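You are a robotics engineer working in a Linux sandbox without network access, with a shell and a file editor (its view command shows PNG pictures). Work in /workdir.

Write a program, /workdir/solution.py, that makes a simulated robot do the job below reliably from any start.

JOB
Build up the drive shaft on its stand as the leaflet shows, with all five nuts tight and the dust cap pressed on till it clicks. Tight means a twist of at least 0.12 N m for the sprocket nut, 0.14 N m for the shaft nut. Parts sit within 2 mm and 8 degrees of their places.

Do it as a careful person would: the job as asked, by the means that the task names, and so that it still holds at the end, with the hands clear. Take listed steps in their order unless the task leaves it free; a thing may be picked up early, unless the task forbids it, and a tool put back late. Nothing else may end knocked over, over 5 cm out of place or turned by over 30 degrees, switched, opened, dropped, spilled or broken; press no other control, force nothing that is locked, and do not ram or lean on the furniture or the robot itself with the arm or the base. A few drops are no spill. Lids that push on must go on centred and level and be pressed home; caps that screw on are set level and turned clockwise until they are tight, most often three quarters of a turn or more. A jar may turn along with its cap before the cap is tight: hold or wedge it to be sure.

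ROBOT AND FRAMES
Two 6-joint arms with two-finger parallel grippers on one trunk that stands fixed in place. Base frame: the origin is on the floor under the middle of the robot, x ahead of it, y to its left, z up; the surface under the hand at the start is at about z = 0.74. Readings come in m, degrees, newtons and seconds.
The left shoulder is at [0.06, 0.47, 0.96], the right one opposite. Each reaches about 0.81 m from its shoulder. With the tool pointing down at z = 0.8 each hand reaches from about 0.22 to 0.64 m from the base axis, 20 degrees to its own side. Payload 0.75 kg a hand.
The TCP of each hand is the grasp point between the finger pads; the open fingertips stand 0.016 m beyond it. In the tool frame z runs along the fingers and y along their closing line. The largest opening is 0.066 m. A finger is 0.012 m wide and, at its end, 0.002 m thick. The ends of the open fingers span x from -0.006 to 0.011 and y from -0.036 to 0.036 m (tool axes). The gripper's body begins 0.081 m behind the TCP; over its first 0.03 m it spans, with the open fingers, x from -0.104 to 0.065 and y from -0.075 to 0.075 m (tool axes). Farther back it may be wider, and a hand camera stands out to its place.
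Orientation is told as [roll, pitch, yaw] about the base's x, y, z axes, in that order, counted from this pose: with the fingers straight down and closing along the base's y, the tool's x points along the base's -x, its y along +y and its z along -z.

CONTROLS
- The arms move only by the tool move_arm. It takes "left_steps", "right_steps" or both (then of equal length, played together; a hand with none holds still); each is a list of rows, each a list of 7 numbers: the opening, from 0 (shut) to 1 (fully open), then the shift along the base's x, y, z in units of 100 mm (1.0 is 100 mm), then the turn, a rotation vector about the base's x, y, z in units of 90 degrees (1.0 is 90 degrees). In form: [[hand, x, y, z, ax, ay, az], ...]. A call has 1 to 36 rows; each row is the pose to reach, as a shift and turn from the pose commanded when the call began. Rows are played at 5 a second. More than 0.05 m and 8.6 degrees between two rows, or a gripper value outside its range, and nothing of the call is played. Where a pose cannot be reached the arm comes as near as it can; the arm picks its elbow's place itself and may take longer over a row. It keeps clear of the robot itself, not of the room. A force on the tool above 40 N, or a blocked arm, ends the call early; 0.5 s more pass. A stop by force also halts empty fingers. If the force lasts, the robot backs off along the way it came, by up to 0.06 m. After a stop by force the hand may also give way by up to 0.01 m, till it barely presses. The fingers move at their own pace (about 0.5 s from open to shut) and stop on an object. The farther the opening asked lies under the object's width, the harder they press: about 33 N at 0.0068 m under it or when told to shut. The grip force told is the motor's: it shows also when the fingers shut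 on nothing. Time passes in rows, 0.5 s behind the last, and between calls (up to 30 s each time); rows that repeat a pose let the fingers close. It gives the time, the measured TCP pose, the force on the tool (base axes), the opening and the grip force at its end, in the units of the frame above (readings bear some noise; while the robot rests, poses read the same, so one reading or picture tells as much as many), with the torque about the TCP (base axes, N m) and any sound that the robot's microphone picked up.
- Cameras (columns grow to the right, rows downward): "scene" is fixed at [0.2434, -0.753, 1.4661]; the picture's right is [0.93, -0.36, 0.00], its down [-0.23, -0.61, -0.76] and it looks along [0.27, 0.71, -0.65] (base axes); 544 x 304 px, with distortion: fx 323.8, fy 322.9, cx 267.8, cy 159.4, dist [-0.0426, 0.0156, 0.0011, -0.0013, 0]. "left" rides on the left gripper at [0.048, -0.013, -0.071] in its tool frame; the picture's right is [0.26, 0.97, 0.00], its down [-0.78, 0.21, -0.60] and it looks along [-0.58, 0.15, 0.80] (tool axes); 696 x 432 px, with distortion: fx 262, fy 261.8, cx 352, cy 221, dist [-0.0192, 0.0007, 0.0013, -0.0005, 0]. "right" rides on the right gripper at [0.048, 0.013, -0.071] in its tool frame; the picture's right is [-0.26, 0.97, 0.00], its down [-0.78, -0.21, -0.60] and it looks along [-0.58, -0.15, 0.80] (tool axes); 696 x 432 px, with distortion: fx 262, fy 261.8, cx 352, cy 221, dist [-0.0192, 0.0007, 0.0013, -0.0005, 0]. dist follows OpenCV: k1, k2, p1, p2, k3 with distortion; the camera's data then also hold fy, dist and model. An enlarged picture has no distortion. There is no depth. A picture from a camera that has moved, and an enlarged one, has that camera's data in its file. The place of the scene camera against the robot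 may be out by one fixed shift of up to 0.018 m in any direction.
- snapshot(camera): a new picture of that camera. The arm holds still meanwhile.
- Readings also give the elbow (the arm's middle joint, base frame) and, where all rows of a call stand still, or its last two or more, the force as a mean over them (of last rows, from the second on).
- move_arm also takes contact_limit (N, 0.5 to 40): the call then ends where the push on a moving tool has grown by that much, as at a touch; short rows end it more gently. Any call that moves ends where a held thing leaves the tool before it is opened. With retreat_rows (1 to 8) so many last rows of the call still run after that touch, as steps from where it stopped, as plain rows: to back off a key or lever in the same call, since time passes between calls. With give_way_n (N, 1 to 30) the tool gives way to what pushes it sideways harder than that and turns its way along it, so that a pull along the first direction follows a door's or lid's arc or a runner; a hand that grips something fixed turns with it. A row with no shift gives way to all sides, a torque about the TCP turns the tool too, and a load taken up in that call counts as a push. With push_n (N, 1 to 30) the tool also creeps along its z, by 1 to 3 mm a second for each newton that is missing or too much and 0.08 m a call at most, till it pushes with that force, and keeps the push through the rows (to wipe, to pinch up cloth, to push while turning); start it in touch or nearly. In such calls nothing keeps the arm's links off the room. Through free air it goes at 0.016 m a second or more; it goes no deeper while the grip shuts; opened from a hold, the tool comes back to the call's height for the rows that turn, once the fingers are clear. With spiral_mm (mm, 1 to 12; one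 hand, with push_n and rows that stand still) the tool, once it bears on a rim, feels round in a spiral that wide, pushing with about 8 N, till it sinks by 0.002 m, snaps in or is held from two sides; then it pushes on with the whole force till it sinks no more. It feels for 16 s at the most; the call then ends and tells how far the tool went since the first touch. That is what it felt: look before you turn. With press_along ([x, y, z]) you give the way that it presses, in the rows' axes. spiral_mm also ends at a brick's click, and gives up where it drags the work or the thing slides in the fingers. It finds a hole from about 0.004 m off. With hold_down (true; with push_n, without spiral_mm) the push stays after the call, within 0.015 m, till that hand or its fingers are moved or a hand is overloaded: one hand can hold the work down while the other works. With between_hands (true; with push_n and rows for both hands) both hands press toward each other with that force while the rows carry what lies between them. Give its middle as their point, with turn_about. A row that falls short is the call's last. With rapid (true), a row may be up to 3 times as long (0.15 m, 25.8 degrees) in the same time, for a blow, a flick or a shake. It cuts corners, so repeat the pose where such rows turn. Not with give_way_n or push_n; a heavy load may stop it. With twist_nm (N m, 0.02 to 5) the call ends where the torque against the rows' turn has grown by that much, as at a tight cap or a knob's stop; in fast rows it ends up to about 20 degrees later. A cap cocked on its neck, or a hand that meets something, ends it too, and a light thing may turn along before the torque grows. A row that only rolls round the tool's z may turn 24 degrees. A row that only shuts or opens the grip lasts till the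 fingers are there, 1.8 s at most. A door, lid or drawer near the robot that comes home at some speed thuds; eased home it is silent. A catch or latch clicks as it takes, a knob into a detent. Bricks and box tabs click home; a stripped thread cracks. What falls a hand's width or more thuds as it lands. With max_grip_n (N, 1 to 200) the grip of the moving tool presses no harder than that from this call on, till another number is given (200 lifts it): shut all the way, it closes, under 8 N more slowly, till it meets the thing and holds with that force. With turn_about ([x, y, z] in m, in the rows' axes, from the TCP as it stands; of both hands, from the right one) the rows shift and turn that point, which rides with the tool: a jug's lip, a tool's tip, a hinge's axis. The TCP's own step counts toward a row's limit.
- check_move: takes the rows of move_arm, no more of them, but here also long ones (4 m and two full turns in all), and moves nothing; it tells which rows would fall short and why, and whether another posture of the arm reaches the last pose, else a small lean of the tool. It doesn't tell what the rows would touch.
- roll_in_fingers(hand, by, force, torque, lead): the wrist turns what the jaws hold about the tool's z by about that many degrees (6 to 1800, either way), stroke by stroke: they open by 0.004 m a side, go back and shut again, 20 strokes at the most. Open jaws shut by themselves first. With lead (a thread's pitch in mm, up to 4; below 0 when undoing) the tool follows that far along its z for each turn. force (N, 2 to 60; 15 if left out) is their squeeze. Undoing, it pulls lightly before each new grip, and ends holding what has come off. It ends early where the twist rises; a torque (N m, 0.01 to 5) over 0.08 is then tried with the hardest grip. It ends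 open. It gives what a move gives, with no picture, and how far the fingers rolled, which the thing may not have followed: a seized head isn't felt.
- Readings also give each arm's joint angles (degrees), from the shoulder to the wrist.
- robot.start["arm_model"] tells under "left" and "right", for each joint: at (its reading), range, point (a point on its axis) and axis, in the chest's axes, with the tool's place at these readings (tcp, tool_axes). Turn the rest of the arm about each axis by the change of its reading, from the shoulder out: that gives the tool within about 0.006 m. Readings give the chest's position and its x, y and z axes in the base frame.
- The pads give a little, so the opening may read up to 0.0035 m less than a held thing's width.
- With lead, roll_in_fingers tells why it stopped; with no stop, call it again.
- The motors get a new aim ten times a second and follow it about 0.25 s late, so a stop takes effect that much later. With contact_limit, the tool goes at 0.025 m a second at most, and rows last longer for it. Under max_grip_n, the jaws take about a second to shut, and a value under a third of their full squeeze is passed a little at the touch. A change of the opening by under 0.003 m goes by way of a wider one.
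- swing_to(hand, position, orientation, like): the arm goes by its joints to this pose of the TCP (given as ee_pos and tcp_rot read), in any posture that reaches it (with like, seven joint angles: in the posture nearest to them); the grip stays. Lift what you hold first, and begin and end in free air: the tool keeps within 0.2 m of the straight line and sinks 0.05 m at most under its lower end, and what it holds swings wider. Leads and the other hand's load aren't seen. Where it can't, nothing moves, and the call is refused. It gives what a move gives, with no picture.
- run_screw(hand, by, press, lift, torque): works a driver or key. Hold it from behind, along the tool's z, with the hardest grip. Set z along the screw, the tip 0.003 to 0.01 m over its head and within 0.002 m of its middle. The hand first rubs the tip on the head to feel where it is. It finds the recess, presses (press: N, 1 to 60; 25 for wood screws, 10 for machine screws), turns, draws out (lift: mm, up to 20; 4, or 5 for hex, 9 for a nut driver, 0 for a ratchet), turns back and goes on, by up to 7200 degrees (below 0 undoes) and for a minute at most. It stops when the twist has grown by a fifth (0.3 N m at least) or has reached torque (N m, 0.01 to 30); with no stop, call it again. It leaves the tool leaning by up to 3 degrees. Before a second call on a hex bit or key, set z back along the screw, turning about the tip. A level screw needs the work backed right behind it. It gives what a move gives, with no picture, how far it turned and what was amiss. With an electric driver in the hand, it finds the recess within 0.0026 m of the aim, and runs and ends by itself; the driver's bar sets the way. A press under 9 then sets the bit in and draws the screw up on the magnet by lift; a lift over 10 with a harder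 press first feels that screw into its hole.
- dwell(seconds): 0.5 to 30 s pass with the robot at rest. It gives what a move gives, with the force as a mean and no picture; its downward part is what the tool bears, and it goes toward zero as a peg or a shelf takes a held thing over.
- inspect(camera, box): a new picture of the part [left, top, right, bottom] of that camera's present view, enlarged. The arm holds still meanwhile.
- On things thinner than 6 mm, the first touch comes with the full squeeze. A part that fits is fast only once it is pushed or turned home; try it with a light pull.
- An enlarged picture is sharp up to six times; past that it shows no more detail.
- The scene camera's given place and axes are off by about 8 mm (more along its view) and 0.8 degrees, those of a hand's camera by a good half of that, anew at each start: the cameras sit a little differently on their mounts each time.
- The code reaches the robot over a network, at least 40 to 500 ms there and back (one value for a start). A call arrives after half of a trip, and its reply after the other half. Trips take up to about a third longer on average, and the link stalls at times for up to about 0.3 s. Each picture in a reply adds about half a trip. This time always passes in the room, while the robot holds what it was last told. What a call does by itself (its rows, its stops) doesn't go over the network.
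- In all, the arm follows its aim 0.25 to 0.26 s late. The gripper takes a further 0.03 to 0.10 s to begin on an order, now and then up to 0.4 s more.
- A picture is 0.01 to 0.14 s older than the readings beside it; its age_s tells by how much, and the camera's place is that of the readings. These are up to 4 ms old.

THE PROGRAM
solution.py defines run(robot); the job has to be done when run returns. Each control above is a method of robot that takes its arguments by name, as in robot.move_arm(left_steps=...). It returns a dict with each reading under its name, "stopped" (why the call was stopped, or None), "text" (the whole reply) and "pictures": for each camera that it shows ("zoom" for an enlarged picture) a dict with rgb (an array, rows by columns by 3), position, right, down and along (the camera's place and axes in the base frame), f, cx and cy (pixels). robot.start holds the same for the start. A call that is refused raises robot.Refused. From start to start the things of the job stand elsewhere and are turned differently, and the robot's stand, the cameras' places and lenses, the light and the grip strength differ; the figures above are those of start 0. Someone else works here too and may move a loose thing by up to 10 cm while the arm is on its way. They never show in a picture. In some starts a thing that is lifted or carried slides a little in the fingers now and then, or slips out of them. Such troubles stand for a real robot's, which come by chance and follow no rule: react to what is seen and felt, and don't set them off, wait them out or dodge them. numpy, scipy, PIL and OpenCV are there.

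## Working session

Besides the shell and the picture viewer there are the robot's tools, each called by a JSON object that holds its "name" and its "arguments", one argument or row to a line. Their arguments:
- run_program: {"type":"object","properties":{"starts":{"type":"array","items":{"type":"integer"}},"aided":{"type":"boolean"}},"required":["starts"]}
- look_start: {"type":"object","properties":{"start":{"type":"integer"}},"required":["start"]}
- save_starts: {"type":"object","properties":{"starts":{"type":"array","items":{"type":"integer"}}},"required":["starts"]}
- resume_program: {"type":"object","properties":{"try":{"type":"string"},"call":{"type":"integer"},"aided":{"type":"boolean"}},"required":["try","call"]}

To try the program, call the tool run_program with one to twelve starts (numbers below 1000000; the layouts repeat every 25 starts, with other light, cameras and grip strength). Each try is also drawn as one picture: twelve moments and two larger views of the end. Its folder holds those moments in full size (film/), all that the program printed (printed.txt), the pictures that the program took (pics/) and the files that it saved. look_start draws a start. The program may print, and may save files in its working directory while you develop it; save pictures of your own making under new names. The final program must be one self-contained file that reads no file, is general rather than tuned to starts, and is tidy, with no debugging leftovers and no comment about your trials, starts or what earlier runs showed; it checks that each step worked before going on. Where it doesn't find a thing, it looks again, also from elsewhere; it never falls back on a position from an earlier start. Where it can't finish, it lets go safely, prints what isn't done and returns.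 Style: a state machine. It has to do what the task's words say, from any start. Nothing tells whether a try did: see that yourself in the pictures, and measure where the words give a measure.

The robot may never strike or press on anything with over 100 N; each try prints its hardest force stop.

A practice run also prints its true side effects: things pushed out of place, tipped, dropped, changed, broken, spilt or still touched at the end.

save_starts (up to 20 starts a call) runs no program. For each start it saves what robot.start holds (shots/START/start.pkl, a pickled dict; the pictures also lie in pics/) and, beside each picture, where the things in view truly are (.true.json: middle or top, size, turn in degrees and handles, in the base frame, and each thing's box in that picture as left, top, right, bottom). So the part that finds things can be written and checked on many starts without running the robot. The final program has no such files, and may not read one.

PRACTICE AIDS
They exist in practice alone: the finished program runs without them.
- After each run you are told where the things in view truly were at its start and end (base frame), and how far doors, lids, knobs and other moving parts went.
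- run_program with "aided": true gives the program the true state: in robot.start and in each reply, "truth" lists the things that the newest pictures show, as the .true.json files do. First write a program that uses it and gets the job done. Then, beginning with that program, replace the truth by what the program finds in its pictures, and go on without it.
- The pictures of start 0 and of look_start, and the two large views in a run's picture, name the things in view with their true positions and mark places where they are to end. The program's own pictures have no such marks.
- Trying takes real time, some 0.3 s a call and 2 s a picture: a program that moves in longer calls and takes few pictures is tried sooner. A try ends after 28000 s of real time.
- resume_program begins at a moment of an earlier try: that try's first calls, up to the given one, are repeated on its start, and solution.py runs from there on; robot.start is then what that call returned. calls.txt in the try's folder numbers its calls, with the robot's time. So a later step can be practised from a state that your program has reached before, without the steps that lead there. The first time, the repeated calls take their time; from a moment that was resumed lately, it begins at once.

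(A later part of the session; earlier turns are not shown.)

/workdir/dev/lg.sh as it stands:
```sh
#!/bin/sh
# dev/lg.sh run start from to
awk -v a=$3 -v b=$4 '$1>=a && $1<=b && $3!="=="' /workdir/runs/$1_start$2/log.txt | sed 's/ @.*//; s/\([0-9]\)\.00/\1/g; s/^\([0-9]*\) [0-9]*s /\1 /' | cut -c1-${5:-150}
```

```bash
cd /workdir; cat src/n_hands.py src/o_mount.py; cat dev/env.py dev/t9.py dev/t21.py
```

```text
# ----------------------------------------------------------------------------
# Taking a part, holding it and putting it down on the mat
# ----------------------------------------------------------------------------

class Lost(Trouble):
    """A part is not where it was thought to be."""

    def __init__(self, part, fallen):
        super().__init__(f"the {part.kind.name} is not where it was")
        self.part, self.fallen = part, fallen


def grips(arm, kind):
    return kind.width - 4 * MM < arm.gap < kind.width_at(0.0) + 1.2 * MM


def confirm_take(cell, take):
    """Goes over the part and looks at it; tells whether it lies as the take was planned for."""
    arm, part, was = take.arm, take.part, take.part.T
    planned = take.crowding(cell.space(), lenient=True)
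    cell.travel(arm, drawn_back(take.hand), take.gaps[0])
    view = arm.look(part.centre, part.kind.radius + 14 * MM)
    T, score = refit(cell, part, view)
    note("seen", score, difference(T @ part.kind.middle, was @ part.kind.middle) * U, judge(cell, part.kind, T))  # dev
    show("seen", view, part.kind, T, score)  # dev
    if score < SEEN:
        raise Lost(part, False)
    part.T = T
    change = difference(T @ part.kind.middle, was @ part.kind.middle)
    return norm(change[:3]) < 4.5 * MM and norm(change[3:]) < 9 * DEG \
        and take.crowding(cell.space(), lenient=True) < planned + 1.5


def close_on(arm, part, hand, grip):
    """Brings the open fingers to their place at a part and closes them."""
    over = drawn_back(hand, min(carry(part.T, part.kind.skin)[:, 2].max() - hand[2, 3] + 8 * MM, 25 * MM))
    if arm.descend(over):
        note("over", difference(arm.T, over) * U)  # dev
        arm.settle(over, (1.5, 1.5, 3.0))
        arm.move(drawn_back(hand, 1 * MM), learn=False)
    note("down", difference(arm.T, hand) * U, arm.force)  # dev
    if arm.above(hand) > 5.5 * MM:
        raise Trouble(f"the fingers do not get down beside the {part.kind.name}")
    arm.settle(hand, (1.0, 2.0, 1.2))
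    note("settled", difference(arm.T, hand) * U)  # dev
    arm.set_gap(part.kind.width - 12 * MM)
    note("closed", arm.gap * 1e3, arm.squeeze, difference(arm.T, hand) * U)  # dev
    if not grips(arm, part.kind):
        raise Trouble(f"the fingers have missed the {part.kind.name}")
    arm.held, arm.hold, arm.strength, part.mounted = part, inv(grip), arm.squeeze, False


def take_up(cell, take):
    arm, hand = take.arm, take.hand
    close_on(arm, take.part, hand, take.grip)
    arm.move(drawn_back(hand))
    measure_hold(cell, arm, *[inv(take.approach)] * (take.width > take.part.kind.width_at(0.0)))


def measure_hold(cell, arm, *guesses):
    """Looks how the held part sits in the fingers; tells whether it was seen there."""
    kind = arm.held.kind
    if not grips(arm, kind):
        raise Trouble(f"the {kind.name} has slipped from the fingers")
    view = arm.look((arm.T @ arm.hold @ kind.middle)[:3, 3], kind.radius + 14 * MM)
    hand = view.frame.T
    T = hand @ arm.hold
    more = [turned_about(shifted(T, slid * MM * hand[:3, 2]), hand[:3, 3], swung * DEG * hand[:3, 1])
            for slid, swung in ((3, 0), (0, -13), (0, 13), (7, 0), (4, -25), (4, 25))]
    found, score = best_fit(kind, [T, *(hand @ hold for hold in guesses)], more, view, [],
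                            1.8 * MM, 4 * DEG, None, kind.hexagonal)
    note("hold", score, difference(inv(hand) @ found @ kind.middle, arm.hold @ kind.middle) * U, arm.gap * 1e3, judge(cell, kind, found))  # dev
    show("hold", view, kind, found, score)  # dev
    if score > SEEN:
        arm.hold = inv(hand) @ (unspun(found, T) if kind.hexagonal else found)
    return score > SEEN


def place_on_mat(cell, arm, seat):
    """Where the held part can be put down as it sits in the fingers: its pose when let go, and at rest."""
    part, space = arm.held, cell.space()
    take = Take(arm, part, np.eye(4), inv(arm.hold), arm.gap + 1 * MM, 4 * MM)
    options = [(cost + effort + 4 * lying, poses) for lying in (False, True)[:1 + part.kind.tall]
               for cost, spot in free_spots(cell, part, arm, seat) for effort, poses in stagings(space, take, spot, lying)]
    if not options:
        raise Trouble(f"there is no place to put the {part.kind.name} down")
    return min(options, key=lambda option: option[0])[1]


def put_down(cell, arm, seat, poses=None):
    """Leaves the held part on the mat, in the planned poses if the way it sits in the fingers allows."""
    def feasible():
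        hand, gaps = poses[0] @ inv(arm.hold), (arm.gap + 9 * MM, arm.gap)
        return strain_along(arm, [hand, drawn_back(hand)], True) \
            + crowding(cell.space(), arm, shifted(hand, MM * UP), gaps, True) < math.inf

    part = arm.held
    poses = poses if poses and feasible() else place_on_mat(cell, arm, seat)
    cell.travel(arm, drawn_back(poses[0] @ inv(arm.hold)))
    measure_hold(cell, arm)
    if not feasible():
        raise Trouble(f"the {part.kind.name} has shifted in the fingers")
    hand = poses[0] @ inv(arm.hold)
    if arm.descend(shifted(hand, 5 * MM * UP)):
        arm.move(hand, learn=False)
    note("set", difference(arm.T, hand) * U, arm.force)  # dev
    if arm.above(hand) > 14 * MM:
        raise Trouble(f"the {part.kind.name} does not get down to the mat")
    part.T, part.shunned, part.vetted = shifted(poses[1], (arm.T - hand)[:3, 3] * [1, 1, 0]), [], True
    arm.held = None
    arm.set_gap(arm.gap + 11 * MM)
    arm.move(drawn_back(hand))


# ----------------------------------------------------------------------------
# Mounting a part on the stand
# ----------------------------------------------------------------------------

# What is tried in turn when a part stalls: a shift toward the shoulder and one aside (mm), and a twist (degrees)
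NUDGES = [(0.7, 0, 0), (1.6, 0, 3), (0.7, 1.2, -3), (0.7, -1.2, 6), (-0.7, 0, -6)]


class Caught(Trouble):
    """A part has come to rest on an edge above its seat."""


def fit_group(view, group, hiding, centre, shift, spins):
    """Fits shapes that move as one and stay level (shape, pose, matched): the agreement and their displacement."""
    results = []
    for spin in spins:
        frame = Frame(pose(None, centre), shift, 0.1 * DEG, 6 * DEG, 0.7 * MM)
        frame.T = frame.T @ pose(turn_z(spin * DEG))
        bodies = [Body(shape, frame, shifted(T, -centre), matched) for shape, T, matched in group] + hiding
        fit([view], bodies, np.geomspace(2 * shift, 0.6 * MM, 7))
        marks = np.array([agreement([view], body, bodies, 0.3 * MM) for body in bodies if body.matched])
        results.append((marks.prod(1).sum() / (marks[:, 1].sum() + 5), frame.T @ pose(None, -centre)))
    return max(results, key=lambda result: result[0])


def move_stand(cell, shift, spin, parts):
    """Notes that the stand has slid, and that these parts have turned about its axis."""
    for part in cell.parts:
        if part.mounted:
            part.T = shifted(turned_about(part.T, cell.stand.point(0), spin * UP * (part in parts)), shift)
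    cell.stand.T = shifted(cell.stand.T, shift)


def sight_stack(cell, arm, view, part):
    """Fits a view to the shaft and all that is on it but one part; tells whether they were seen.

    A small shift is put down to the arm, a large one to the stand, and a turn to the play of the hub.
    """
    def fitted(matched, start, doubt, spins):
        group = [(SHAFT, start @ cell.stand.T, not hub)] \
            + [(each.kind.shape, start @ each.T, each in matched) for each in stack if each is not part]
        mark, further = fit_group(view, group, hiding, centre, doubt, spins)
        note("stack", mark, (carry(further, centre) - centre) * 1e3, heading(further[:, 0]) / DEG)  # dev
        return mark, further @ start

    stack, hub = [each for each in cell.parts if each.mounted], hub_under(cell, part.kind)
    sprocket, centre = cell.mounted(SPROCKET), hub.centre if hub else cell.stand.point(0.16)
    marks = [hub, sprocket] if hub else [each for each in stack if not each.kind.period]
    hiding = [Body(part.kind.shape, Frame(arm.T @ arm.hold if arm.held else part.T), None, False, 1.5 * MM)]
    for doubt in (1.5 * MM, 5 * MM):
        score, moved = fitted(marks, np.eye(4), doubt, (0, -5, 5) if hub else (0,))
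        show("stack", view, hub.kind if hub else part.kind, moved @ hub.T if hub else hiding[0].T, score + 0.1)  # dev
        if score > SEEN and abs(moved[2, 3]) < 3.5 * MM:
            break
    else:
        return False
    if sprocket:
        score, finer = fitted([hub], moved, 0.5 * MM, (0,))
        moved = finer if score > RECOGNISED else moved
    shift = carry(moved, centre) - centre
    slid = shift * [1, 1, 0] * (norm(shift[:2]) > 3 * MM)
    move_stand(cell, slid, heading(moved[:, 0]),
               [each for each in stack if each is hub or each.kind in (SPROCKET, SPROCKET_NUT)])
    arm.correct(shift - slid)
    view.frame.T = arm.T
    return True


def sight_seat(cell, arm, seat, part):
    view = arm.look(seat.T[:3, 3] + (seat.mouth + 6 * MM * (not seat.hub)) * UP, (50 if seat.hub else 35) * MM)
    return sight_stack(cell, arm, view, part)


def refit_stand(cell, view):
    """How the stand has moved by this view, and how well the view bears that out."""
    stand, best = cell.stand, (0.0, np.eye(4))
    group = [(PLATE, stand.T, True), (SHAFT, stand.T, False)] \
        + [(part.kind.shape, part.T, False) for part in cell.parts if part.mounted]
    hiding = [Body(part.kind.shape, Frame(part.T), None, False) for part in cell.at_rest() if not part.mounted]
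    spotted = spot_plate(view, range(-60, 61, 6)) @ inv(stand.T)
    for start, shift, spins in ((np.eye(4), 2 * MM, (0,)), (np.eye(4), 12 * MM, (0, -10, 10)), (spotted, 8 * MM, (0, -8, 8))):
        score, further = fit_group(view, [(shape, start @ T, matched) for shape, T, matched in group], hiding,
                                   carry(start, stand.point(0)), shift, spins)
        best = max(best, (score, further @ start), key=lambda result: result[0])
    return best


def find_stand_again(cell, arm):
    """Looks at the stand from the side and notes whether it has moved."""
    stand, space = cell.stand, cell.space()
    for gauging in GAUGING:
        T = gauging_pose(arm, stand, *gauging)
        q = arm.model.joints_for(T)
        if q is None or min(space.room(arm, q, arm.gap)) < 0.03:
            continue
        cell.travel(arm, T)
        score, moved = refit_stand(cell, arm.look(stand.point(0.07), 0.125))
        shift, spin = (carry(moved, stand.point(0)) - stand.point(0)) * [1, 1, 0], heading(moved[:, 0])
        note("stand again", score, shift * 1e3, spin / DEG)  # dev
        if score > SEEN:
            if norm(shift) > 3.5 * MM or abs(spin) > 2.5 * DEG:
                move_stand(cell, shift, spin, [part for part in cell.parts if part.mounted])
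                stand.T = stand.T @ pose(turn_z(spin))
            return


def biased(arm, hand, inward, aside=0.0):
    """The hand's pose shifted by so many mm. A part that bears outward on the shaft locks as it is pushed down."""
    way = unit((shoulder(arm.hand) - hand[:3, 3]) * [1, 1, 0])
    return shifted(hand, (inward * way + aside * np.cross(UP, way)) * MM)


def bring_over(arm, seat, T):
    """Takes the held part down to just above where its way to T gets narrow."""
    guide = biased(arm, T @ inv(arm.hold), *NUDGES[0][:2])
    for height in (seat.rise, seat.mouth) if seat.rise > seat.mouth + 10 * MM else (seat.mouth,):
        over = shifted(guide, (height + 4.5 * MM) * UP)
        if not arm.descend(over):
            raise Caught(f"the {seat.kind.name} has struck the shaft")
        note("free", difference(arm.T, over) * U)  # dev
        arm.settle(over, (1.5, 1.5, 2.5))


def lower(arm, seat, T, drop):
    """Works the held part down to drop above T, step by step; returns the hand's pose at T as it ends up turned."""
    goal, stalls = T @ inv(arm.hold), 0
    while arm.above(goal) > drop + 2 * MM:
        height, (inward, aside, twist) = arm.above(goal), NUDGES[stalls]
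        near = height > seat.mouth - 10 * MM
        if near and seat.keyed:
            goal = turned_about(T @ inv(arm.hold), T[:3, 3], twist * DEG * UP)
        step = min(max(height - seat.mouth + 5 * MM, 6.5 * MM) if near else 20 * MM,
                   height - drop + (0.5 if drop else 2.5) * MM)
        made = -arm.thread(biased(arm, goal, inward, aside), -step, 6)
        note("lower", stalls, (height - seat.mouth) * 1e3, step * 1e3, made * 1e3, (height - made - drop) * 1e3, difference(arm.T, goal)[:2] * 1e3, arm.force)  # dev
        if made < min(1.5 * MM, step / 2):
            if height - made < min(drop + 3.5 * MM, seat.mouth - 1.2 * MM):
                break
            stalls += 1
            if stalls == len(NUDGES):
                raise Caught(f"the {seat.kind.name} sticks on its way down")
    return goal


def lift_off(cell, arm):
    """Works the held part up and off the shaft; tells whether it came free."""
    guide, stalls = biased(arm, arm.T, -NUDGES[0][0]), 0
    while stalls < 3 and (arm.T @ arm.hold)[2, 3] < cell.stand.point(SHAFT_TIP + 4 * MM)[2]:
        made = arm.thread(guide, 14 * MM, 6)
        note("lift", made * 1e3, arm.force)  # dev
        stalls += made < 2 * MM
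    return stalls < 3


def start_thread(arm, seat, goal):
    """Presses the held nut lightly onto its thread and gives it its first turn."""
    pressed = shifted(goal, -6 * MM * UP)
    arm.move(pressed, 0.004, learn=False)
    note("pressed", difference(arm.T, goal) * U, arm.force)  # dev
    if arm.above(goal) > 2.3 * MM:
        raise Caught(f"the {seat.kind.name} does not meet its thread")
    arm.held.mounted, arm.held = True, None
    turns = [turned_about(pressed, seat.T[:3, 3], -share * seat.twist * UP) for share in eased(seat.twist / (7 * DEG))]
    arm.follow([arm.joints_for(T) for T in turns], learn=False)
    note("turned", difference(arm.T, turns[-1]) * U, arm.force, arm.torque)  # dev
    arm.move(arm.T, learn=False)


def press_cap(arm, goal):
    """Pushes the held cap home; it tells that it is there by its click."""
    for force in (6, 10, 14, 19):
        if not clicked(arm):
            arm.push(force, goal)
            note("push", force, difference(arm.T, goal) * U, arm.force, arm.sounds)  # dev
    arm.push(0, arm.T)
    if not clicked(arm):
        raise Caught("the dust cap does not click")


def clicked(arm):
    """Whether the last thing heard of the cap was that it went home."""
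    words = [word for sound in arm.sounds for word in sound.replace(",", " ").split() if word in ("snap", "click", "pop")]
    return bool(words) and words[-1] != "pop"


def let_go(arm, kind):
    arm.held = None
    arm.set_gap(kind.width + (11 if kind.hexagonal else 8) * MM)
    back_off(arm)


def leave_below(arm):
    """Sets the held part down on whatever is below it."""
    guide = arm.T
    while arm.thread(guide, -10 * MM, 3) < -3 * MM and arm.T[2, 3] > TABLE_TOP:
        pass
    let_go(arm, arm.held.kind)


def back_off(arm):
    """Draws the open fingers away from what they were at."""
    for by in (APPROACH, 0.6 * APPROACH, 0.3 * APPROACH):
        if arm.model.joints_for(withdrawn(arm.T, by)) is not None:
            return arm.move(withdrawn(arm.T, by))


def measure_mounted(cell, arm, part, rises=()):
    """Looks at a part on the stand and notes its pose; rises are other heights (mm) at which it may sit."""
    kind, on_wheel = part.kind, cell.mounted(SPROCKET) not in (None, part)
    view = arm.look(part.centre, max(kind.radius + 14 * MM, 40 * MM * on_wheel))
    if on_wheel:
        sight_stack(cell, arm, view, part)
    T = part.T
    found, score = best_fit(kind, [T], [shifted(T, rise * MM * UP) for rise in rises], view, cell.scenery(without=part),
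                            1.0 * MM, 2.5 * DEG, 1.5 * MM, kind.hexagonal)
    note("mounted", score, difference(found, T) * U, (found[2, 3] - MAT_TOP) * 1e3, judge(cell, kind, found))  # dev
    show("mounted", view, kind, found, score)  # dev
    if score < SEEN or norm((found - T)[:2, 3]) > 3.5 * MM:
        raise Trouble(f"the {kind.name} is not seen on its seat")
    part.T = found if kind is SPROCKET_NUT else pose(found[:3, :3], [*T[:2, 3], found[2, 3]])
import sys,os,glob,pickle,json,re
from PIL import Image
for f in sorted(glob.glob('/workdir/src/[a-z]_*.py')): exec(compile(open(f).read(),f,'exec'))
exec(compile(open('/workdir/dev/wrap.py').read(),'wrap','exec'))
KINDS={s[0].name:s[0] for s in LEAFLET}
QUIET=True
def note(*a):
    if not QUIET: print(' '.join(fmt(x) for x in a))
def show(*a): pass
def states(run,s): return records(f'/workdir/runs/{run}_start{s}/states.pkl')
def job_at(run,s,n,name=None):
    r=[r for r in states(run,s) if r[0]<=n and name in (None,r[1])][-1]; j=unpick(r[4],None); Dev.job=j; Dev.true_stand=r[3]; j.n=r[0]; return j
def log_of(run,s): return [(int(l.split()[0]),l.split()[2],l.strip()) for l in open(f'/workdir/runs/{run}_start{s}/log.txt') if re.match(r'\d+ \d+s ',l)]
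def vecs(l): return [np.array(v.split(),float) for v in re.findall(r'\[([-\d. ]+)\]',l)]
def views_of(run,s): return records(f'/workdir/runs/{run}_start{s}/views.pkl')
def revive(job,d):
    c=job.cell; a=c.arms[d['hand']]; c.stand.T=d['stand']; c.parts=[Part(KINDS[n],T) for n,T,m in d['parts']]
    for p,(n,T,m) in zip(c.parts,d['parts']): p.mounted=m
    for b in c.arms.values(): b.held=None
    a.held=None if d['held'] is None else c.parts[d['held']]; a.hold=d['hold']; a.q=d['q']; a.gap=d['gap']; Dev.truth=d['truth']; p=dict(d['pic'])
    v=View(p,Frame(d['T']),d['mount']) if 'rgb' in p else View(dict(p,rgb=np.array(Image.open(d['path']).convert('RGB'))),Frame(d['T']),d['mount'])
    v.arm,v.q,v.fingers,v.picture=a,d['q'],a.fingers(v.frame),p; return v
def overlay(view,bodies,hiding=(),sc=1):
    im=cv2.resize(view.rgb,None,fx=sc,fy=sc,interpolation=cv2.INTER_AREA); cols=[(255,0,255),(0,255,255),(255,255,0),(0,255,0),(255,128,0)]
    for k,b in enumerate(bodies):
        for p in visible_edges(view,b,[*bodies,*hiding])[1]: cv2.circle(im,tuple(int(round(x)) for x in ((p+0.5)*sc-0.5)*16),13,cols[k%5],-1,cv2.LINE_AA,4)
    return im
def sheet(ims,out='/tmp/m.png',W=1500,labels=None):
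    x=y=rh=0;pos=[];w=0
    for i in ims:
        if x+i.shape[1]>W and x>0: x=0;y+=rh;rh=0
        pos.append((x,y)); x+=i.shape[1]; rh=max(rh,i.shape[0]); w=max(w,x)
    M=np.zeros((y+rh,w,3),np.uint8)
    for k,(i,(x,y)) in enumerate(zip(ims,pos)):
        M[y:y+i.shape[0],x:x+i.shape[1]]=i
        if labels: cv2.putText(M,str(labels[k]),(x+3,y+14),0,0.5,(255,255,0),1,cv2.LINE_AA)
    Image.fromarray(M).save(out)
def views_of(run,s):
    base=f'/workdir/runs/{run}_start{s}'; V=records(base+'/views.pkl'); calls=[l.split()[-1] for l in open(base+'/calls.txt')]
    pics=[p for p in sorted(glob.glob(base+'/pics/*.png'),key=lambda p:int(os.path.basename(p).split('_')[0])) if not os.path.basename(p).startswith('000')]
    for d in V: d['path']=pics[sum(c in('inspect','snapshot') for c in calls[:d['n']])-1-max(0,sum(c in('inspect','snapshot') for c in calls)-len(pics))]
    return V
def view_at(run,s,n,tag=None):
    d=[d for d in views_of(run,s) if d['n']==n and tag in (None,d['tag'])][-1]; j=job_at(run,s,n); return j,d,revive(j,d)
def montage(items,sc=.7,W=1500):
    ims=[];labs=[]
    for run,s,n,tag in items:
        j,d,v=view_at(run,s,n,tag); ims.append(overlay(v,[Body(KINDS[d['kind']].shape,Frame(d['found']))],[],sc)[::-1,::-1].copy()); labs.append(f"{s}/{n} {d['tag']} {d['score']:.2f}")
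    sheet(ims,labels=labs,W=W)
exec(open('/workdir/dev/data.py').read())
def found_cell(s):
    c=lowered(restore(None,f'/workdir/runs/029_start{s}/survey.pkl'))
    c.parts=[Part(KINDS[n],levelled(c,KINDS[n],shifted(T,-.0011*UP))) for n,T in pickle.load(open(f'/workdir/dev/found{s}.pkl','rb'))]
    for a in c.arms.values(): a.held=None; a.q=a.joints_for(own_side(a,*PARKING))
    return c
def play(c,verbose=3.5):
  t0=time.time(); ns=0
  for step in LEAFLET:
    t=time.time(); msg=''; k=step[0]; staged=0
    for n in range(7):
      seat=Seat(c,*step); cost,tk,loose,rest=plan_step(c,seat)
      if tk is None: break
      p=tk.part
      msg+=f' <{p.kind.name[-9:] if p.kind is not k else ""}{p.centre[:2]} {math.acos(min(1,p.T[2,2]))/DEG:.0f}>'
      if rest is None: break
      ns+=1; staged=1; msg+=f' staged({cost:.1f},{tk.arm.hand[0]},lean {tk.lean/DEG:.0f},{rest[:2,3].round(2)},tilt {math.acos(min(1,loose[2,2]))/DEG:.0f})'; p.T=rest
    if tk is None or rest is not None:
      p=[p for p in c.parts if p.kind is k and not p.mounted][0]; p0=p.T; msg+=f' FAIL {p.centre} {math.acos(min(1,p.T[2,2]))/DEG:.0f}'; p.T=seat.T; cost=99
    else:
      o=seat.best(tk.arm,tk.grip); H=o[1]@tk.grip; p.T=o[1]
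      msg+=f' cost {cost:.1f}/{o[0]:.1f} {tk.arm.hand[0]} lean {tk.lean/DEG:.0f} facing {(heading(H[:,1])-math.pi/2)/DEG:.0f} drop {o[2]*1e3:.0f}'
    p.mounted=True
    if k in THREADS:
      sc,S=plan_strokes(c,p,seat.final); cost=max(cost,sc-1)
      msg+=f' | strokes {sc:.1f} '+(f'{S.arm.hand[0]} lean {S.lean/DEG:.0f} span {S.span/DEG:.0f} lift {(S.lowest-seat.final)*1e3:.0f}' if S else 'FAIL')
      p.T=shifted(p.T,(seat.final-p.T[2,3])*UP)
    if cost>verbose or staged and verbose<9: print(f'  {k.name[:12]:12s}{time.time()-t:4.0f}s',msg,flush=True)
  print('  total',round(time.time()-t0),'s, staged',ns,flush=True)
def moved(c,x,y):
  S=pose(None,[x,y,MAT_TOP]); D=S@inv(c.stand.T); c.stand.T=c.board=S
  for p in c.parts: p.T=D@p.T
  for a in c.arms.values(): a.model=ArmModel(a.hand); a.q=a.joints_for(own_side(a,*PARKING))
if __name__=='__main__':
 for arg in sys.argv[1:]:
  s,*at=arg.split(','); c=found_cell(int(s))
  if at: moved(c,*map(float,at))
  print('start',s,c.stand.T[:3,3],flush=True); play(c,9 if at else 3.5)
exec(open('/workdir/dev/env.py').read())
def pic_at(run,s,n):
    base=f'/workdir/runs/{run}_start{s}'; calls=[l.split()[-1] for l in open(base+'/calls.txt')]
    pics=[p for p in sorted(glob.glob(base+'/pics/*.png'),key=lambda p:int(os.path.basename(p).split('_')[0])) if not os.path.basename(p).startswith('000')]
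    p=pics[sum(c in('inspect','snapshot') for c in calls[:n])-1]; d=json.load(open(p[:-4]+'.json')); d['rgb']=np.array(Image.open(p).convert('RGB')); return d
def view_from(arm,pic,q0):
    arm.q=q0.copy(); told=read_camera(pic)@inv(arm.told_mount)
    q=ArmModel(arm.hand).joints_for(told); arm.q=q if q is not None else q0; arm.refine(told)
    v=View(pic,Frame(arm.T),arm.mount); v.arm,v.q,v.fingers=arm,arm.q,arm.fingers(v.frame); return v
if __name__=='__main__':
    j=job_at('033',75,323,'screw'); cell=j.cell; print(cell.stand.T[:3,3]*1e3, Dev.true_stand*1e3)
    for n in (411,413,415,417,419):
        v=view_from(j.arm,pic_at('033',75,n),j.arm.q); t=time.time()
        sp=spot_plate(v,range(-60,61,6)); sc,mv=refit_stand(cell,v)
        print(n,(sp[:3,3]-cell.stand.point(0))*1e3,round(heading(sp[:,0])/DEG),'%.2f'%sc,(carry(mv,cell.stand.point(0))-cell.stand.point(0))*1e3,'%.1f'%(heading(mv[:,0])/DEG),'%.1fs'%(time.time()-t))
    for s in range(75,87):
        calls=[l.split()[-1] for l in open(f'/workdir/runs/033_start{s}/calls.txt')]; j=job_at('033',s,200); out=[]
        for n in [k+1 for k,c in enumerate(calls) if c=='snapshot'][:2]:
            pic=pic_at('033',s,n); hand='left' if pic['right'] and not out else 'right'; arm=j.cell.arms[hand]; arm.model=ArmModel(hand)
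            v=view_from(arm,pic,arm.q); out.append((spot_plate(v)[:2,3]-j.cell.board[:2,3])*1e3)
        print(s,*out)
```

```bash
cd /workdir; cat src/i_cell.py src/l_survey.py; cat src/h_space.py
```

```text
# ----------------------------------------------------------------------------
# What is known of the workplace, and moving about in it
# ----------------------------------------------------------------------------

class Kind:
    """A sort of part. Fingers take it across width, with their ends above floor or by one of the lifts higher (mm).

    period is the turn after which it is the same (None if round), alike the one after which it
    looks much the same; reversible says that either end may be up.
    """

    def __init__(self, name, shape, hue, width, floor, lifts=(0, 2), period=None, alike=None, reversible=False):
        self.name, self.shape, self.hue, self.reversible = name, shape, hue, reversible
        self.width, self.floor, self.lifts = width * MM, floor * MM, np.array(lifts) * MM
        self.period, self.alike = period and period * DEG, period and (alike or period) * DEG
        self.skin = skin_of(shape)
        self.height, self.radius = self.skin[:, 2].max(), np.hypot(*self.skin[:, :2].T).max()
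        self.middle = pose(None, self.height / 2 * UP)
        self.hexagonal, self.tall, self.wide = period == 60, self.height > 1.3 * self.radius, self.radius > 30 * MM

    def width_at(self, azimuth):
        """Its width between fingers that close across this direction."""
        if not self.hexagonal:
            return self.width
        return self.width * math.cos(wrap(azimuth, self.period)) / math.cos(30 * DEG)


BEARING = Kind("ball bearing", bearing_shape(), "red", 40, 0, reversible=True)
SHORT_SPACER = Kind("short spacer", ring_shape(12.5, 12, 8.8, 0.5, 0.8), "grey", 25, 0, reversible=True)
LONG_SPACER = Kind("long spacer", ring_shape(12.5, 22, 8.8, 0.5, 0.8), "purple", 25, 5, (0, 5), reversible=True)
DISC_HUB = Kind("red disc hub", hub_shape(37, 31, 3, 13.5, 1.2), "red", 28, 7.5, period=180, alike=90)
DISC = Kind("brake disc", disc_shape(), "grey", 46, 3, period=90, alike=30)
CLAMP = Kind("clamp plate", clamp_shape(), "gold", 25.2, 2.5)
SPROCKET_HUB = Kind("blue sprocket hub", hub_shape(47, 38, 4, 21, 1), "blue", 28, 7.5, period=180, alike=90)
SPROCKET = Kind("chain sprocket", sprocket_shape(), "grey", 46, 3, period=90, alike=45)
SPROCKET_NUT = Kind("sprocket nut", nut_shape(17, 24.8, 4.32, 5.0), "gold", 17, 10, (0, 3, 6), period=60)
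WASHER = Kind("shaft washer", ring_shape(17, 3, 6.4, 0.4, 0), "grey", 34, -4, (0,), reversible=True)
SHAFT_NUT = Kind("shaft nut", nut_shape(19.05, 9.5, 6.33), "grey", 19, 0, period=60, reversible=True)
CAP = Kind("dust cap", cap_shape(), "grey", 28, 6, (0, 4))

# The leaflet's steps: the part, the height at which it ends (mm) and, for a sprocket nut, the direction of its stud
LEAFLET = [(BEARING, 28), (SHORT_SPACER, 40), (DISC_HUB, 52), (DISC, 59), (CLAMP, 74), (LONG_SPACER, 86),
           (BEARING, 108), (SHORT_SPACER, 120), (SPROCKET_HUB, 132), (SPROCKET, 139),
           *((SPROCKET_NUT, 142, stud) for stud in (0, 180, 90, 270)), (WASHER, 154), (SHAFT_NUT, 157), (CAP, 158.3)]

BOARD = np.array([[-0.21, -0.36, -0.011], [0.13, 0.36, 0.0]])
TABLE_EDGE, LEAFLET_FOOT = -0.248, 0.183
STICK, STICKS = stick_shape(), [pose(None, [-0.16, y, 0]) for y in (-0.181, -0.159)]
OUTLOOKS = [(0.30, 0.10, 1.0, -20, 0), (0.30, 0.16, 1.03, -30, 5), (0.28, 0.04, 1.0, -5, 0)]
GAUGING = [(-65, 30, 0.21, 0, 0), (-80, 15, 0.32, -10, 20), (-50, 45, 0.28, -60, 0),
           (-25, 30, 0.33, 60, 15), (-5, 20, 0.21, -10, 15)]


class Part:
    def __init__(self, kind, T):
        self.kind, self.T, self.mounted = kind, T, False
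        self.shunned, self.vetted, self.resisted = [], False, []

    @property
    def centre(self):
        return carry(self.T, self.kind.height / 2 * UP)

    @property
    def lying(self):
        return bool(abs(self.T[2, 2]) < 0.4)

    def overlaps(self, other):
        radii = sorted([self.kind.radius, other.kind.radius])
        return norm(self.centre - other.centre) < max(0.75 * sum(radii), radii[1])


class Cell:
    def __init__(self, robot):
        self.robot = robot
        self.arms = {hand: Arm(robot, hand) for hand in SIDES}
        self.stand = Stand(self.arms)
        self.board, self.parts, self.doubted = None, [], []

    def other(self, arm):
        return next(other for other in self.arms.values() if other is not arm)

    def missing(self):
        """The kinds of the parts whose places are not known."""
        kinds = [step[0] for step in LEAFLET]
        for part in self.parts:
            kinds.remove(part.kind)
        return kinds

    def mounted(self, kind):
        return next((part for part in self.parts if part.kind is kind and part.mounted), None)

    def fixtures(self):
        stand, board = self.stand.T, self.board
        leaflet = board @ pose(turn_y(15 * DEG), [LEAFLET_FOOT, 0, TABLE_TOP - MAT_TOP])
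        return [box([-1, -2, 0], [2, 2, TABLE_TOP]), box([-1, -1, 0], [0.19, 1, 0.84]), box(*BOARD, board),
                box([0, -0.33, 0], [0.2, 0.28, 0.35], leaflet), box([-1, 0.66, -1], [1, 1, 1], board),
                *(rod(shoulder(hand) - 0.2 * UP, shoulder(hand), 0.09) for hand in SIDES),
                *(obstacles_of(STICK, board @ T)[0] for T in STICKS),
                *obstacles_of(PLATE, stand), *obstacles_of(SHAFT, stand)]

    def at_rest(self, without=None):
        return [part for part in self.parts
                if part is not without and not any(arm.held is part for arm in self.arms.values())]

    def space(self, arm=None, without=None):
        """The obstacles: the fixtures, the parts but one, and the arm that is not this one."""
        obstacles = self.fixtures() + (arm_obstacles(self.other(arm)) if arm else [])
        return Space(obstacles + [each for part in self.at_rest(without) for each in obstacles_of(part.kind.shape, part.T)])

    def scenery(self, without=None):
        """The stand and the parts at rest as bodies that only hide others."""
        rest = Frame(np.eye(4))
        bodies = [Body(shape, rest, self.stand.T, False, 0.7 * MM) for shape in (PLATE, SHAFT)]
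        return bodies + [Body(part.kind.shape, rest, part.T, False, 0.7 * MM) for part in self.at_rest(without)]

    def travel(self, arm, T, gap=None):
        goal = arm.joints_for(T)
        load = carry(arm.hold, arm.held.kind.skin) if arm.held else None
        self.park(self.other(arm))
        way = find_way(self.space(arm), arm, goal, load)
        if way is None:
            raise Trouble(f"no clear way for the {arm.hand} arm")
        if gap is not None:
            arm.opening = min(gap / FULL_OPENING, 1.0)
        arm.follow(arm.sweep(way))

    def parked(self, arm):
        return norm(arm.T[:3, 3] - own_side(arm, *PARKING)[:3, 3]) < 0.04

    def park(self, arm):
        if not self.parked(arm):
            way = find_way(self.space(arm), arm, arm.joints_for(own_side(arm, *PARKING)))
            if way is None:
                raise Trouble(f"the {arm.hand} arm cannot draw back")
            arm.follow(arm.sweep(way))


PARKING = (0.29, 0.47, 1.05, 0, 0)


def own_side(arm, x, y, z, azimuth, lean):
    """A pose given for the left hand (angles in degrees), mirrored for the right one."""
    side = SIDES[arm.hand]
    return hand_pose([x, y * side, z], azimuth * side * DEG, lean * DEG)


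def gauging_pose(arm, stand, azimuth, dip, distance, roll, raised):
    side = SIDES[arm.hand]
    return viewing_pose(arm, stand.point(0.07), azimuth * side * DEG, dip * DEG, distance, roll * side * DEG, raised * DEG)


def ready_arm(arm):
    """Takes an arm to its parking place and measures how its camera sits, against one background or another."""
    for azimuth, lean in ((0, 0), (-40, 0), (-20, 25), (0, 0)):
        arm.follow(arm.sweep([arm.joints_for(own_side(arm, *PARKING[:3], azimuth, lean))]))
        if arm.measure_mount():
            return
    raise Trouble(f"the {arm.hand} camera does not make out the fingers")


def gauge_arm(cell, arm):
    """Finds the stand with one arm's camera and measures that arm's errors on it."""
    stand = cell.stand
    for outlook in OUTLOOKS:
        arm.follow(arm.sweep([arm.joints_for(own_side(arm, *outlook))]))
        view = arm.look()
        if stand.sight(view, 25 * MM, spot_plate(view)):
            break
    else:
        raise Trouble(f"the {arm.hand} camera does not find the stand")
    cell.board, count = stand.T, 0
    for azimuth, *rest in GAUGING + [(azimuth + 7, *rest) for azimuth, *rest in GAUGING]:
        if count < len(GAUGING):
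            cell.travel(arm, gauging_pose(arm, stand, azimuth, *rest))
            count += stand.sight(arm.look(stand.point(0.07), 0.125), 20 * MM if count < 2 else 8 * MM)
    cell.board = stand.T
    cell.park(arm)
    if count < len(GAUGING) - 1:
        raise Trouble(f"the {arm.hand} camera sees too little of the stand")


# ----------------------------------------------------------------------------
# Looking over the table
# ----------------------------------------------------------------------------

SURVEY_RADIUS = 0.11


def table_spots(cell, middle=None, radius=None):
    """Points over the table where a part may lie, all or those near a middle."""
    ahead, aside = (0.17, 0.41) if middle is None else (0.25, 0.52)
    grid = np.array(list(itertools.product(np.arange(-0.24, ahead, 0.025), np.arange(-0.5, 0.51, 0.025), [0.005])))
    grid = grid[(np.abs(grid[:, 1]) < aside) & ((grid[:, 0] < 0.17) | (np.abs(grid[:, 1]) > 0.3))]
    spots = carry(cell.board, grid)
    local = np.abs(carry(inv(cell.stand.T), spots))
    spots = spots[(local[:, 0] > 0.07) | (local[:, 1] > 0.085)]
    return spots if middle is None else spots[np.linalg.norm((spots - middle)[:, :2], axis=1) < radius]


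def lookouts(cell, spots, twist, dips):
    """Poses from which a hand's camera can look at the spots: arm, pose, target and the spots shown."""
    space, scenery, targets, found = cell.space(), cell.scenery(), [], []
    for spot in sorted(spots, key=lambda spot: norm(spot - spots.mean(0))):
        if all(norm(spot - target) > 0.09 for target in targets):
            targets.append(spot)
    for arm, target, dip, swung in itertools.product(cell.arms.values(), targets, dips, (-25, 25)):
        azimuth = heading(target - shoulder(arm.hand)) + (swung + twist) * DEG
        T = viewing_pose(arm, target, azimuth, dip * DEG, 0.33, 0, 22 * DEG)
        q = arm.model.easy_joints(T)
        if q is not None and min(space.room(arm, q, FULL_OPENING)) > 0.035:
            wide, box = arm.window(T, target, SURVEY_RADIUS)
            pixels, eye = wide.project(spots), wide.T[:3, 3]
            border = 0.025 * wide.scale_at(target)
            shown = ((pixels > box[:2] + border) & (pixels < box[2:] - border)).all(1)
            for shift in 0.015 * np.array([[1, 0, 0], [-0.5, 0.87, 0], [-0.5, -0.87, 0]]):
                shown[shown] = in_sight(spots[shown] + shift, eye, scenery + arm.fingers(wide.frame, gap=FULL_OPENING))
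            found.append((arm, T, target, shown))
    return found


def survey(cell, spots, attempt):
    """Pictures that show each of the spots twice, as far as that can be done; each attempt looks from other places."""
    options = lookouts(cell, spots, (0, 12, -12)[attempt % 3], ((55, 72), (42, 62))[attempt % 2])
    need, chosen, views = np.full(len(spots), 1.0), [], []
    while options and len(chosen) < 14:
        best = max(range(len(options)), key=lambda k: need[options[k][3]].sum())
        if len(chosen) > 1 and need[options[best][3]].sum() < 3.5:
            break
        chosen.append(options.pop(best))
        need[chosen[-1][3]] = np.where(need[chosen[-1][3]] == 1, 0.3, 0)
    for arm in sorted(cell.arms.values(), key=cell.parked):
        mine = [option for option in chosen if option[0] is arm]
        while mine:
            nearest = min(range(len(mine)), key=lambda k: np.abs(arm.joints_for(mine[k][1]) - arm.q).max())
            _, T, target, _ = mine.pop(nearest)
            cell.travel(arm, T, FULL_OPENING)
            views.append(arm.look(target, SURVEY_RADIUS))
    return views


# ----------------------------------------------------------------------------
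# Keeping clear: points on the robot against boxes and drums in the room
# ----------------------------------------------------------------------------

def box(low, high, T=np.eye(4)):
    """An obstacle: its pose, and its radius and half widths."""
    low, high = np.array(low, float), np.array(high, float)
    return T @ pose(None, (low + high) / 2), np.r_[9.0, (high - low) / 2]


def rod(a, b, radius):
    return pose(swing(UP, unit(b - a)), (a + b) / 2), np.array([radius] * 3 + [norm(b - a) / 2 + radius / 2])


def obstacles_of(shape, T):
    return [(T @ place, size) for place, size in shape.hulls]


def skin(low, high, step):
    """Points over the faces of a box."""
    grid = np.array(list(itertools.product(*(np.linspace(a, b, math.ceil((b - a) / step) + 1)
                                             for a, b in zip(low, high)))))
    return grid[((grid == low) | (grid == high)).any(1)]


def skin_of(shape):
    """Points on a shape's outer rims."""
    points = []
    for place, (radius, _, _, half) in shape.hulls:
        count = max(6, round(radius / (1.5 * MM)))
        points += [place[:3, 3] + [*at, z] for at in around(radius, count) for z in (-half, half)]
    return np.array(points)


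RAIL = np.array([[-32, -78, -118], [27, 78, -78]]) * MM
CAMERA = np.array([[25, -32, -108], [66, 32, -82]]) * MM
MOTOR = np.array([[-44, -26, -240], [27, 26, -110]]) * MM
BRACKET = np.array([[-112, -26, -152], [-40, 26, -106]]) * MM


def hand_skin():
    bracket = skin(*BRACKET, 13 * MM)
    bracket = bracket[bracket[:, 2] == BRACKET[1, 2]] - np.outer(
        bracket[bracket[:, 2] == BRACKET[1, 2], 0] - BRACKET[0, 0], [0, 0, 0.33])
    return np.vstack([skin(*RAIL, 20 * MM), skin(*CAMERA, 16 * MM), skin(*MOTOR, 27 * MM),
                      bracket, bracket - [0, 0, 0.02], bracket[bracket[:, 0] < -0.09] - [0, 0, 0.045]])


def finger_skin():
    points = []
    for back in (0, 3, 6, 10, 15, 21, 28, 36, 45, 55, 66, 78):
        wide = min(back, 66)
        across = np.linspace(-5 - 0.365 * wide, 5 + 0.19 * back, 4 if back < 40 else 5)
        points += [[x, y, -back] for x in across for y in (0.1 * back, 1.6 + 0.44 * back)]
    return np.array(points) * MM


HAND_SKIN, FINGER_SKIN = hand_skin(), finger_skin()


def fingers_skin(gap):
    one = FINGER_SKIN + [0, gap / 2, 0]
    return np.vstack([one, one * [1, -1, 1]])


def forearm_skin(hand, q):
    _, (_, _, elbow, wrist, _, _), _ = chain(hand, q)
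    across = swing(UP, unit(wrist - elbow))
    ring = np.array([[*at, 0] for at in around(0.035, 6)]) @ across.T
    return (np.linspace(wrist, elbow, 9)[:, None] + ring).reshape(-1, 3)


def arm_obstacles(arm, q=None):
    q = arm.q if q is None else q
    T, (_, base, elbow, wrist, _, _) = arm.model.hand_at(q), chain(arm.hand, q + arm.model.zeros)[1]
    wide = arm.gap / 2
    return [rod(base, elbow, 0.05), rod(elbow, wrist, 0.04), *(box(*part, T) for part in (RAIL, CAMERA, MOTOR, BRACKET)),
            box([-0.03, -wide - 0.036, -0.08], [0.02, wide + 0.036, -0.035], T),
            box([-0.018, -wide - 0.017, -0.035], [0.012, wide + 0.017, 0], T)]


class Space:
    def __init__(self, obstacles):
        self.back = np.array([inv(T) for T, _ in obstacles])
        self.size = np.array([size for _, size in obstacles])

    def distances(self, points, which=slice(None)):
        back, size = self.back[which], self.size[which, None]
        local = np.abs(points @ back[:, :3, :3].transpose(0, 2, 1) + back[:, None, :3, 3])
        flat = np.maximum(np.hypot(local[..., 0], local[..., 1]) - size[..., 0],
                          (local[..., :2] - size[..., 1:3]).max(-1))
        tall = local[..., 2] - size[..., 3]
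        return np.where((flat > 0) & (tall > 0), np.hypot(flat, tall), np.maximum(flat, tall))

    def clearance(self, points, enough=0.05):
        """The least distance from these points to an obstacle, told up to enough."""
        middle = (points.min(0) + points.max(0)) / 2
        near = self.distances(middle[None])[:, 0] < norm(points.max(0) - middle) + enough
        return min(float(self.distances(points, near).min()), enough) if near.any() else enough

    def room(self, arm, q, gap, load=None, enough=0.05):
        """The clearance of the arm at q: that of the fingers with their load, and that of the rest."""
        T = arm.model.hand_at(q)
        tips = fingers_skin(gap) if load is None else np.vstack([fingers_skin(gap), load])
        rest = min(self.clearance(carry(T, HAND_SKIN), enough),
                   self.clearance(forearm_skin(arm.hand, q + arm.model.zeros), enough))
        return self.clearance(carry(T, tips), enough), rest


def find_way(space, arm, goal, load=None, margin=0.025):
    """Joint angles to pass through on the way to goal, with the arm clear all along; None if none are found."""
    def room(q):
        return min(space.room(arm, q, arm.gap, load, margin))

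    ends = [(arm.model.hand_at(q), room(q)) for q in (arm.q, goal)]

    def clear(a, b):
        size = difference(arm.model.hand_at(b), arm.model.hand_at(a))
        count = math.ceil(max(norm(size[:3]) + 0.2 * norm(size[3:]), 0.4 * np.abs(b - a).max()) / 0.018) + 1
        for share in sorted((np.arange(count) + 1) / count, key=lambda share: abs(share - 0.5)):
            q = a + share * (b - a)
            place = arm.model.hand_at(q)[:3, 3]
            if room(q) < min(margin, *(min(0.7 * had, had - 1e-3) + 0.15 * norm(place - T[:3, 3]) for T, had in ends)):
                return False
        return True

    def exits(T):
        inward = unit((shoulder(arm.hand) - T[:3, 3]) * [1, 1, 0])
        ways = [UP, unit(UP + inward), -T[:3, 2], unit(0.3 * UP - T[:3, 2] * [1, 1, 0])]
        return [arm.model.easy_joints(shifted(T, length * way)) for length in (0.06, 0.13, 0.21) for way in ways]

    lofty = [np.array([q[0], lift * DEG, 105 * DEG, *q[3:]]) for q in (arm.q, goal) for lift in (-15, 10)]
    stops = [arm.q, goal] + [q for q in exits(ends[0][0]) + exits(ends[1][0]) + lofty if q is not None]
    lengths = np.abs((np.array(stops)[:, None] - stops) * [1.5, 1.5, 1.2, 0.6, 0.6, 0.5]).max(2) + 0.12
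    checked = set()
    while True:
        before = dijkstra(lengths, indices=1, return_predecessors=True)[1]
        if before[0] < 0:
            return None
        way = [0]
        while way[-1] != 1:
            way.append(before[way[-1]])
        for a, b in zip(way, way[1:]):
            if (a, b) not in checked and not clear(stops[a], stops[b]):
                lengths[a, b] = lengths[b, a] = np.inf
                break
            checked.add((a, b))
        else:
            return [stops[k] for k in way[1:]]
```

```bash
cd /workdir; dev/lg.sh 033 77 225 400 170 | head -90
```

```text
225 lower 0 -12.72 20 14.86 40.41 [0.8 -0.4] [2.2 -2.2 2.8]
226 lower 0 -27.59 20 16.51 23.90 [0.7 -0.2] [2.3 -2.5 3.3]
227 lower 0 -44.10 20 15.47 8.43 [0.7 -0.2] [2.5 -3.1 2.7]
228 lower 0 -59.57 10.93 7.10 1.33 [0.5 0.0] [-0.6 0.9 4.8]
231 mounted 0.65 [0.8 -0.7 -0.9 -0.0 -0.1 -0.0] 85.06 err[0.8 -0.7 -0.9] tilt 0/0
231 plan ball bearing 0.70 left 30 [374.0 417.8 746.0] None
233 seen 0.66 [2.1 -0.4 0.0 0.0 0.0 0.0] err[1.4 0.4 0.0] tilt 0/0
234 over [-0.7 -0.7 -2.4 0.1 0.5 0.1]
235 down [0.1 0.8 0.0 0.2 0.2 -0.1] [-3.4 -0.3 3.0]
235 settled [0.1 0.8 0.0 0.2 0.2 -0.1]
236 closed 38.10 24.70 [2.3 1.0 -0.1 0.2 -0.2 0.3]
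238 hold 0.69 [-1.0 0.1 0.6 -0.1 -0.1 0.0] 38.10 err[1.2 0.3 0.1] tilt 1/1
238 carry 0.02
240 hold 0.66 [0.1 -0.0 -0.0 -0.0 0.1 0.0] 38.10 err[1.1 -0.0 -0.4] tilt 1/1
241 stack 0.58 [0.7 -0.0 -0.3] 0.04
242 free [-1.3 -0.5 -2.3 -0.4 0.5 -0.2]
244 TROUBLE Caught the ball bearing has struck the shaft
245 lift 18.64 [-0.5 0.2 -4.6]
245 carry 0.02
247 hold 0.66 [-0.1 0.0 0.1 0.0 -0.0 -0.0] 38.10 err[-0.5 -0.2 0.1] tilt 0/0
248 stack 0.57 [-0.3 -0.1 0.1] 0.16
249 free [-0.1 -0.2 4.1 -0.2 -0.2 0.0]
251 free [1.0 1.3 2.6 -0.1 -0.1 0.2]
254 lower 0 3.20 8.20 5.19 44 [-0.8 -0.3] [-0.3 -0.1 3.5]
255 lower 0 -2 6.50 4.65 39.35 [-0.1 -0.1] [2.6 -2.7 1.7]
256 lower 0 -6.65 6.50 3.52 35.83 [0.1 -0.2] [2.4 -0.7 2.5]
257 lower 0 -10.17 20 21.02 14.81 [-0.0 -0.0] [1.6 -2.4 1.7]
258 lower 0 -31.19 17.31 15.27 -0.46 [1.0 -0.2] [0.6 -0.8 6.1]
261 mounted 0.67 [0.5 -0.2 -0.5 -0.0 -0.1 0.0] 107.52 err[0.5 -0.2 -0.5] tilt 0/0
261 plan short spacer 0.74 right 35 [268.4 -98.5 746.0] None
264 seen 0.76 [-1.0 -0.7 0.0 0.0 0.0 0.0] err[-1.3 -1.2 0.0] tilt 0/0
265 over [-0.6 -2.0 0.3 -0.3 0.0 -0.1]
267 down [-0.5 -0.1 0.3 0.1 0.2 0.1] [-4.2 -4.7 2.8]
267 settled [-0.5 -0.1 0.3 0.1 0.2 0.1]
268 closed 23.50 25.20 [-0.3 0.1 0.2 0.1 0.1 0.1]
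270 hold 0.77 [-0.1 -0.1 0.2 -0.1 0.3 0.1] 23.50 err[-0.9 -0.5 -0.3] tilt 1/0
270 carry 0
271 STOPPED stopped in row 17 (right hand): the held thing left the tool; the commanded pose is now the measured one
271 TROUBLE Stopped the right arm was stopped: stopped in row 17 (right hand): the held thing left the tool; the commanded pose is now the measured one
391 END real 1192 cpu 65
```

```bash
cd /workdir; ls runs/033_start77 | head -20; sed -n 242,246p runs/033_start77/calls.txt; for x in "79 160 170" "80 176 186" "81 158 168" "79 883 893"; do set -- $x; echo "--- $1"; dev/lg.sh 033 $1 $2 $3 150; done; grep -h " free " runs/033_start*/log.txt | python3 -c "
import sys,re,numpy as np
z=np.array([[float(x) for x in re.findall(r'\[([-\d. ]+)\]',l)[0].split()] for l in sys.stdin])
print(len(z)); print(np.histogram(z[:,2],np.arange(-7,7.1,1)))"
```

```text
calls.txt
film
film.png
log.txt
o_0153_seen.jpg
pics
printed.txt
solution.py
states.pkl
views.pkl
242 443.1 s move_arm
243 444.2 s move_arm
244 445.9 s move_arm
245 448.0 s move_arm
246 448.9 s move_arm
--- 79
160 closed 44.80 31.80 [0.4 -0.0 -0.0 0.2 -0.2 0.1]
162 hold 0.60 [-0.1 0.0 -0.4 0.0 0.3 0.0] 44.80 err[2.9 -1.1 0.3] tilt 1/1 yaw-1
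162 carry 0.04
164 hold 0.63 [-0.0 0.0 0.2 -0.0 -0.0 -0.0] 44.80 err[0.6 -0.3 0.3] tilt 1/1 yaw-0
165 free [-0.8 -1.0 0.2 -0.5 0.3 -0.0]
166 TROUBLE Caught the brake disc has struck the shaft
167 lift 17.25 [3.4 -3.7 -7.0]
168 lift 15.95 [1.3 -1.7 -7.3]
169 lift 15.48 [1.5 -3.1 -7.1]
170 lift 16.86 [4.5 -5.7 -6.8]
--- 80
176 free [1.4 -1.2 -1.8 0.2 -0.3 -0.4]
182 TROUBLE Caught the brake disc has struck the shaft
183 lift 18.56 [3.0 -3.8 -6.6]
184 lift 15.14 [0.4 -1.1 -8.1]
185 lift 14.11 [-0.5 -2.0 -7.9]
186 lift 14.17 [0.8 -1.3 -6.8]
--- 81
158 closed 44.60 24.20 [0.2 -0.5 0.9 0.1 0.1 0.0]
160 hold 0.59 [-0.5 0.0 2.4 2.6 0.1 2.5] 44.60 err[4.3 -0.4 -0.6] tilt 0/0 yaw-1
160 carry 0.09
162 hold 0.62 [-0.0 0.0 0.1 -0.0 -0.1 0.0] 44.60 err[0.2 -0.5 -0.4] tilt 0/1 yaw-0
163 free [-0.9 0.2 1.2 -0.3 0.3 -0.1]
164 TROUBLE Caught the brake disc has struck the shaft
165 lift 13.87 [2.4 -5.0 -6.0]
166 lift 13.35 [3.1 -3.4 -7.0]
167 lift 13.47 [1.3 -1.1 -7.8]
168 lift 11.63 [1.9 -1.0 -7.2]
--- 79
883 closed 32.20 31.80 [1.2 0.7 0.4 -0.3 0.1 0.8]
885 hold 0.61 [0.2 -0.2 -0.5 -0.1 0.0 0.1] 32.20 err[-2.7 -0.6 0.2] tilt 1/0
885 carry 0.48
887 hold 0.54 [0.2 0.0 0.0 -0.0 0.2 0.0] 32.20 err[-2.4 -2.1 -0.6] tilt 4/4
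888 stack 0.55 [-0.3 -0.0 -0.2] -0.02
888 stack 0.55 [0.1 -0.0 0.2] 0.04
889 TROUBLE Caught the shaft washer has struck the shaft
889 carry 0.47
891 hold 0.55 [-0.1 -0.0 0.1 0.0 -0.1 -0.0] 32.20 err[-1.8 -1.6 0.3] tilt 1/1
892 stack 0.50 [0.0 -0.0 -0.2] 0
892 stack 0.51 [0.2 -0.0 0.0] 0.73
893 TROUBLE Caught the shaft washer has struck the shaft
893 carry 0.47
310
(array([ 0,  2,  2,  7, 15, 36, 68, 79, 62, 23, 11,  4,  1,  0]), array([-7., -6., -5., -4., -3., -2., -1.,  0.,  1.,  2.,  3.,  4.,  5.,
        6.,  7.]))
```

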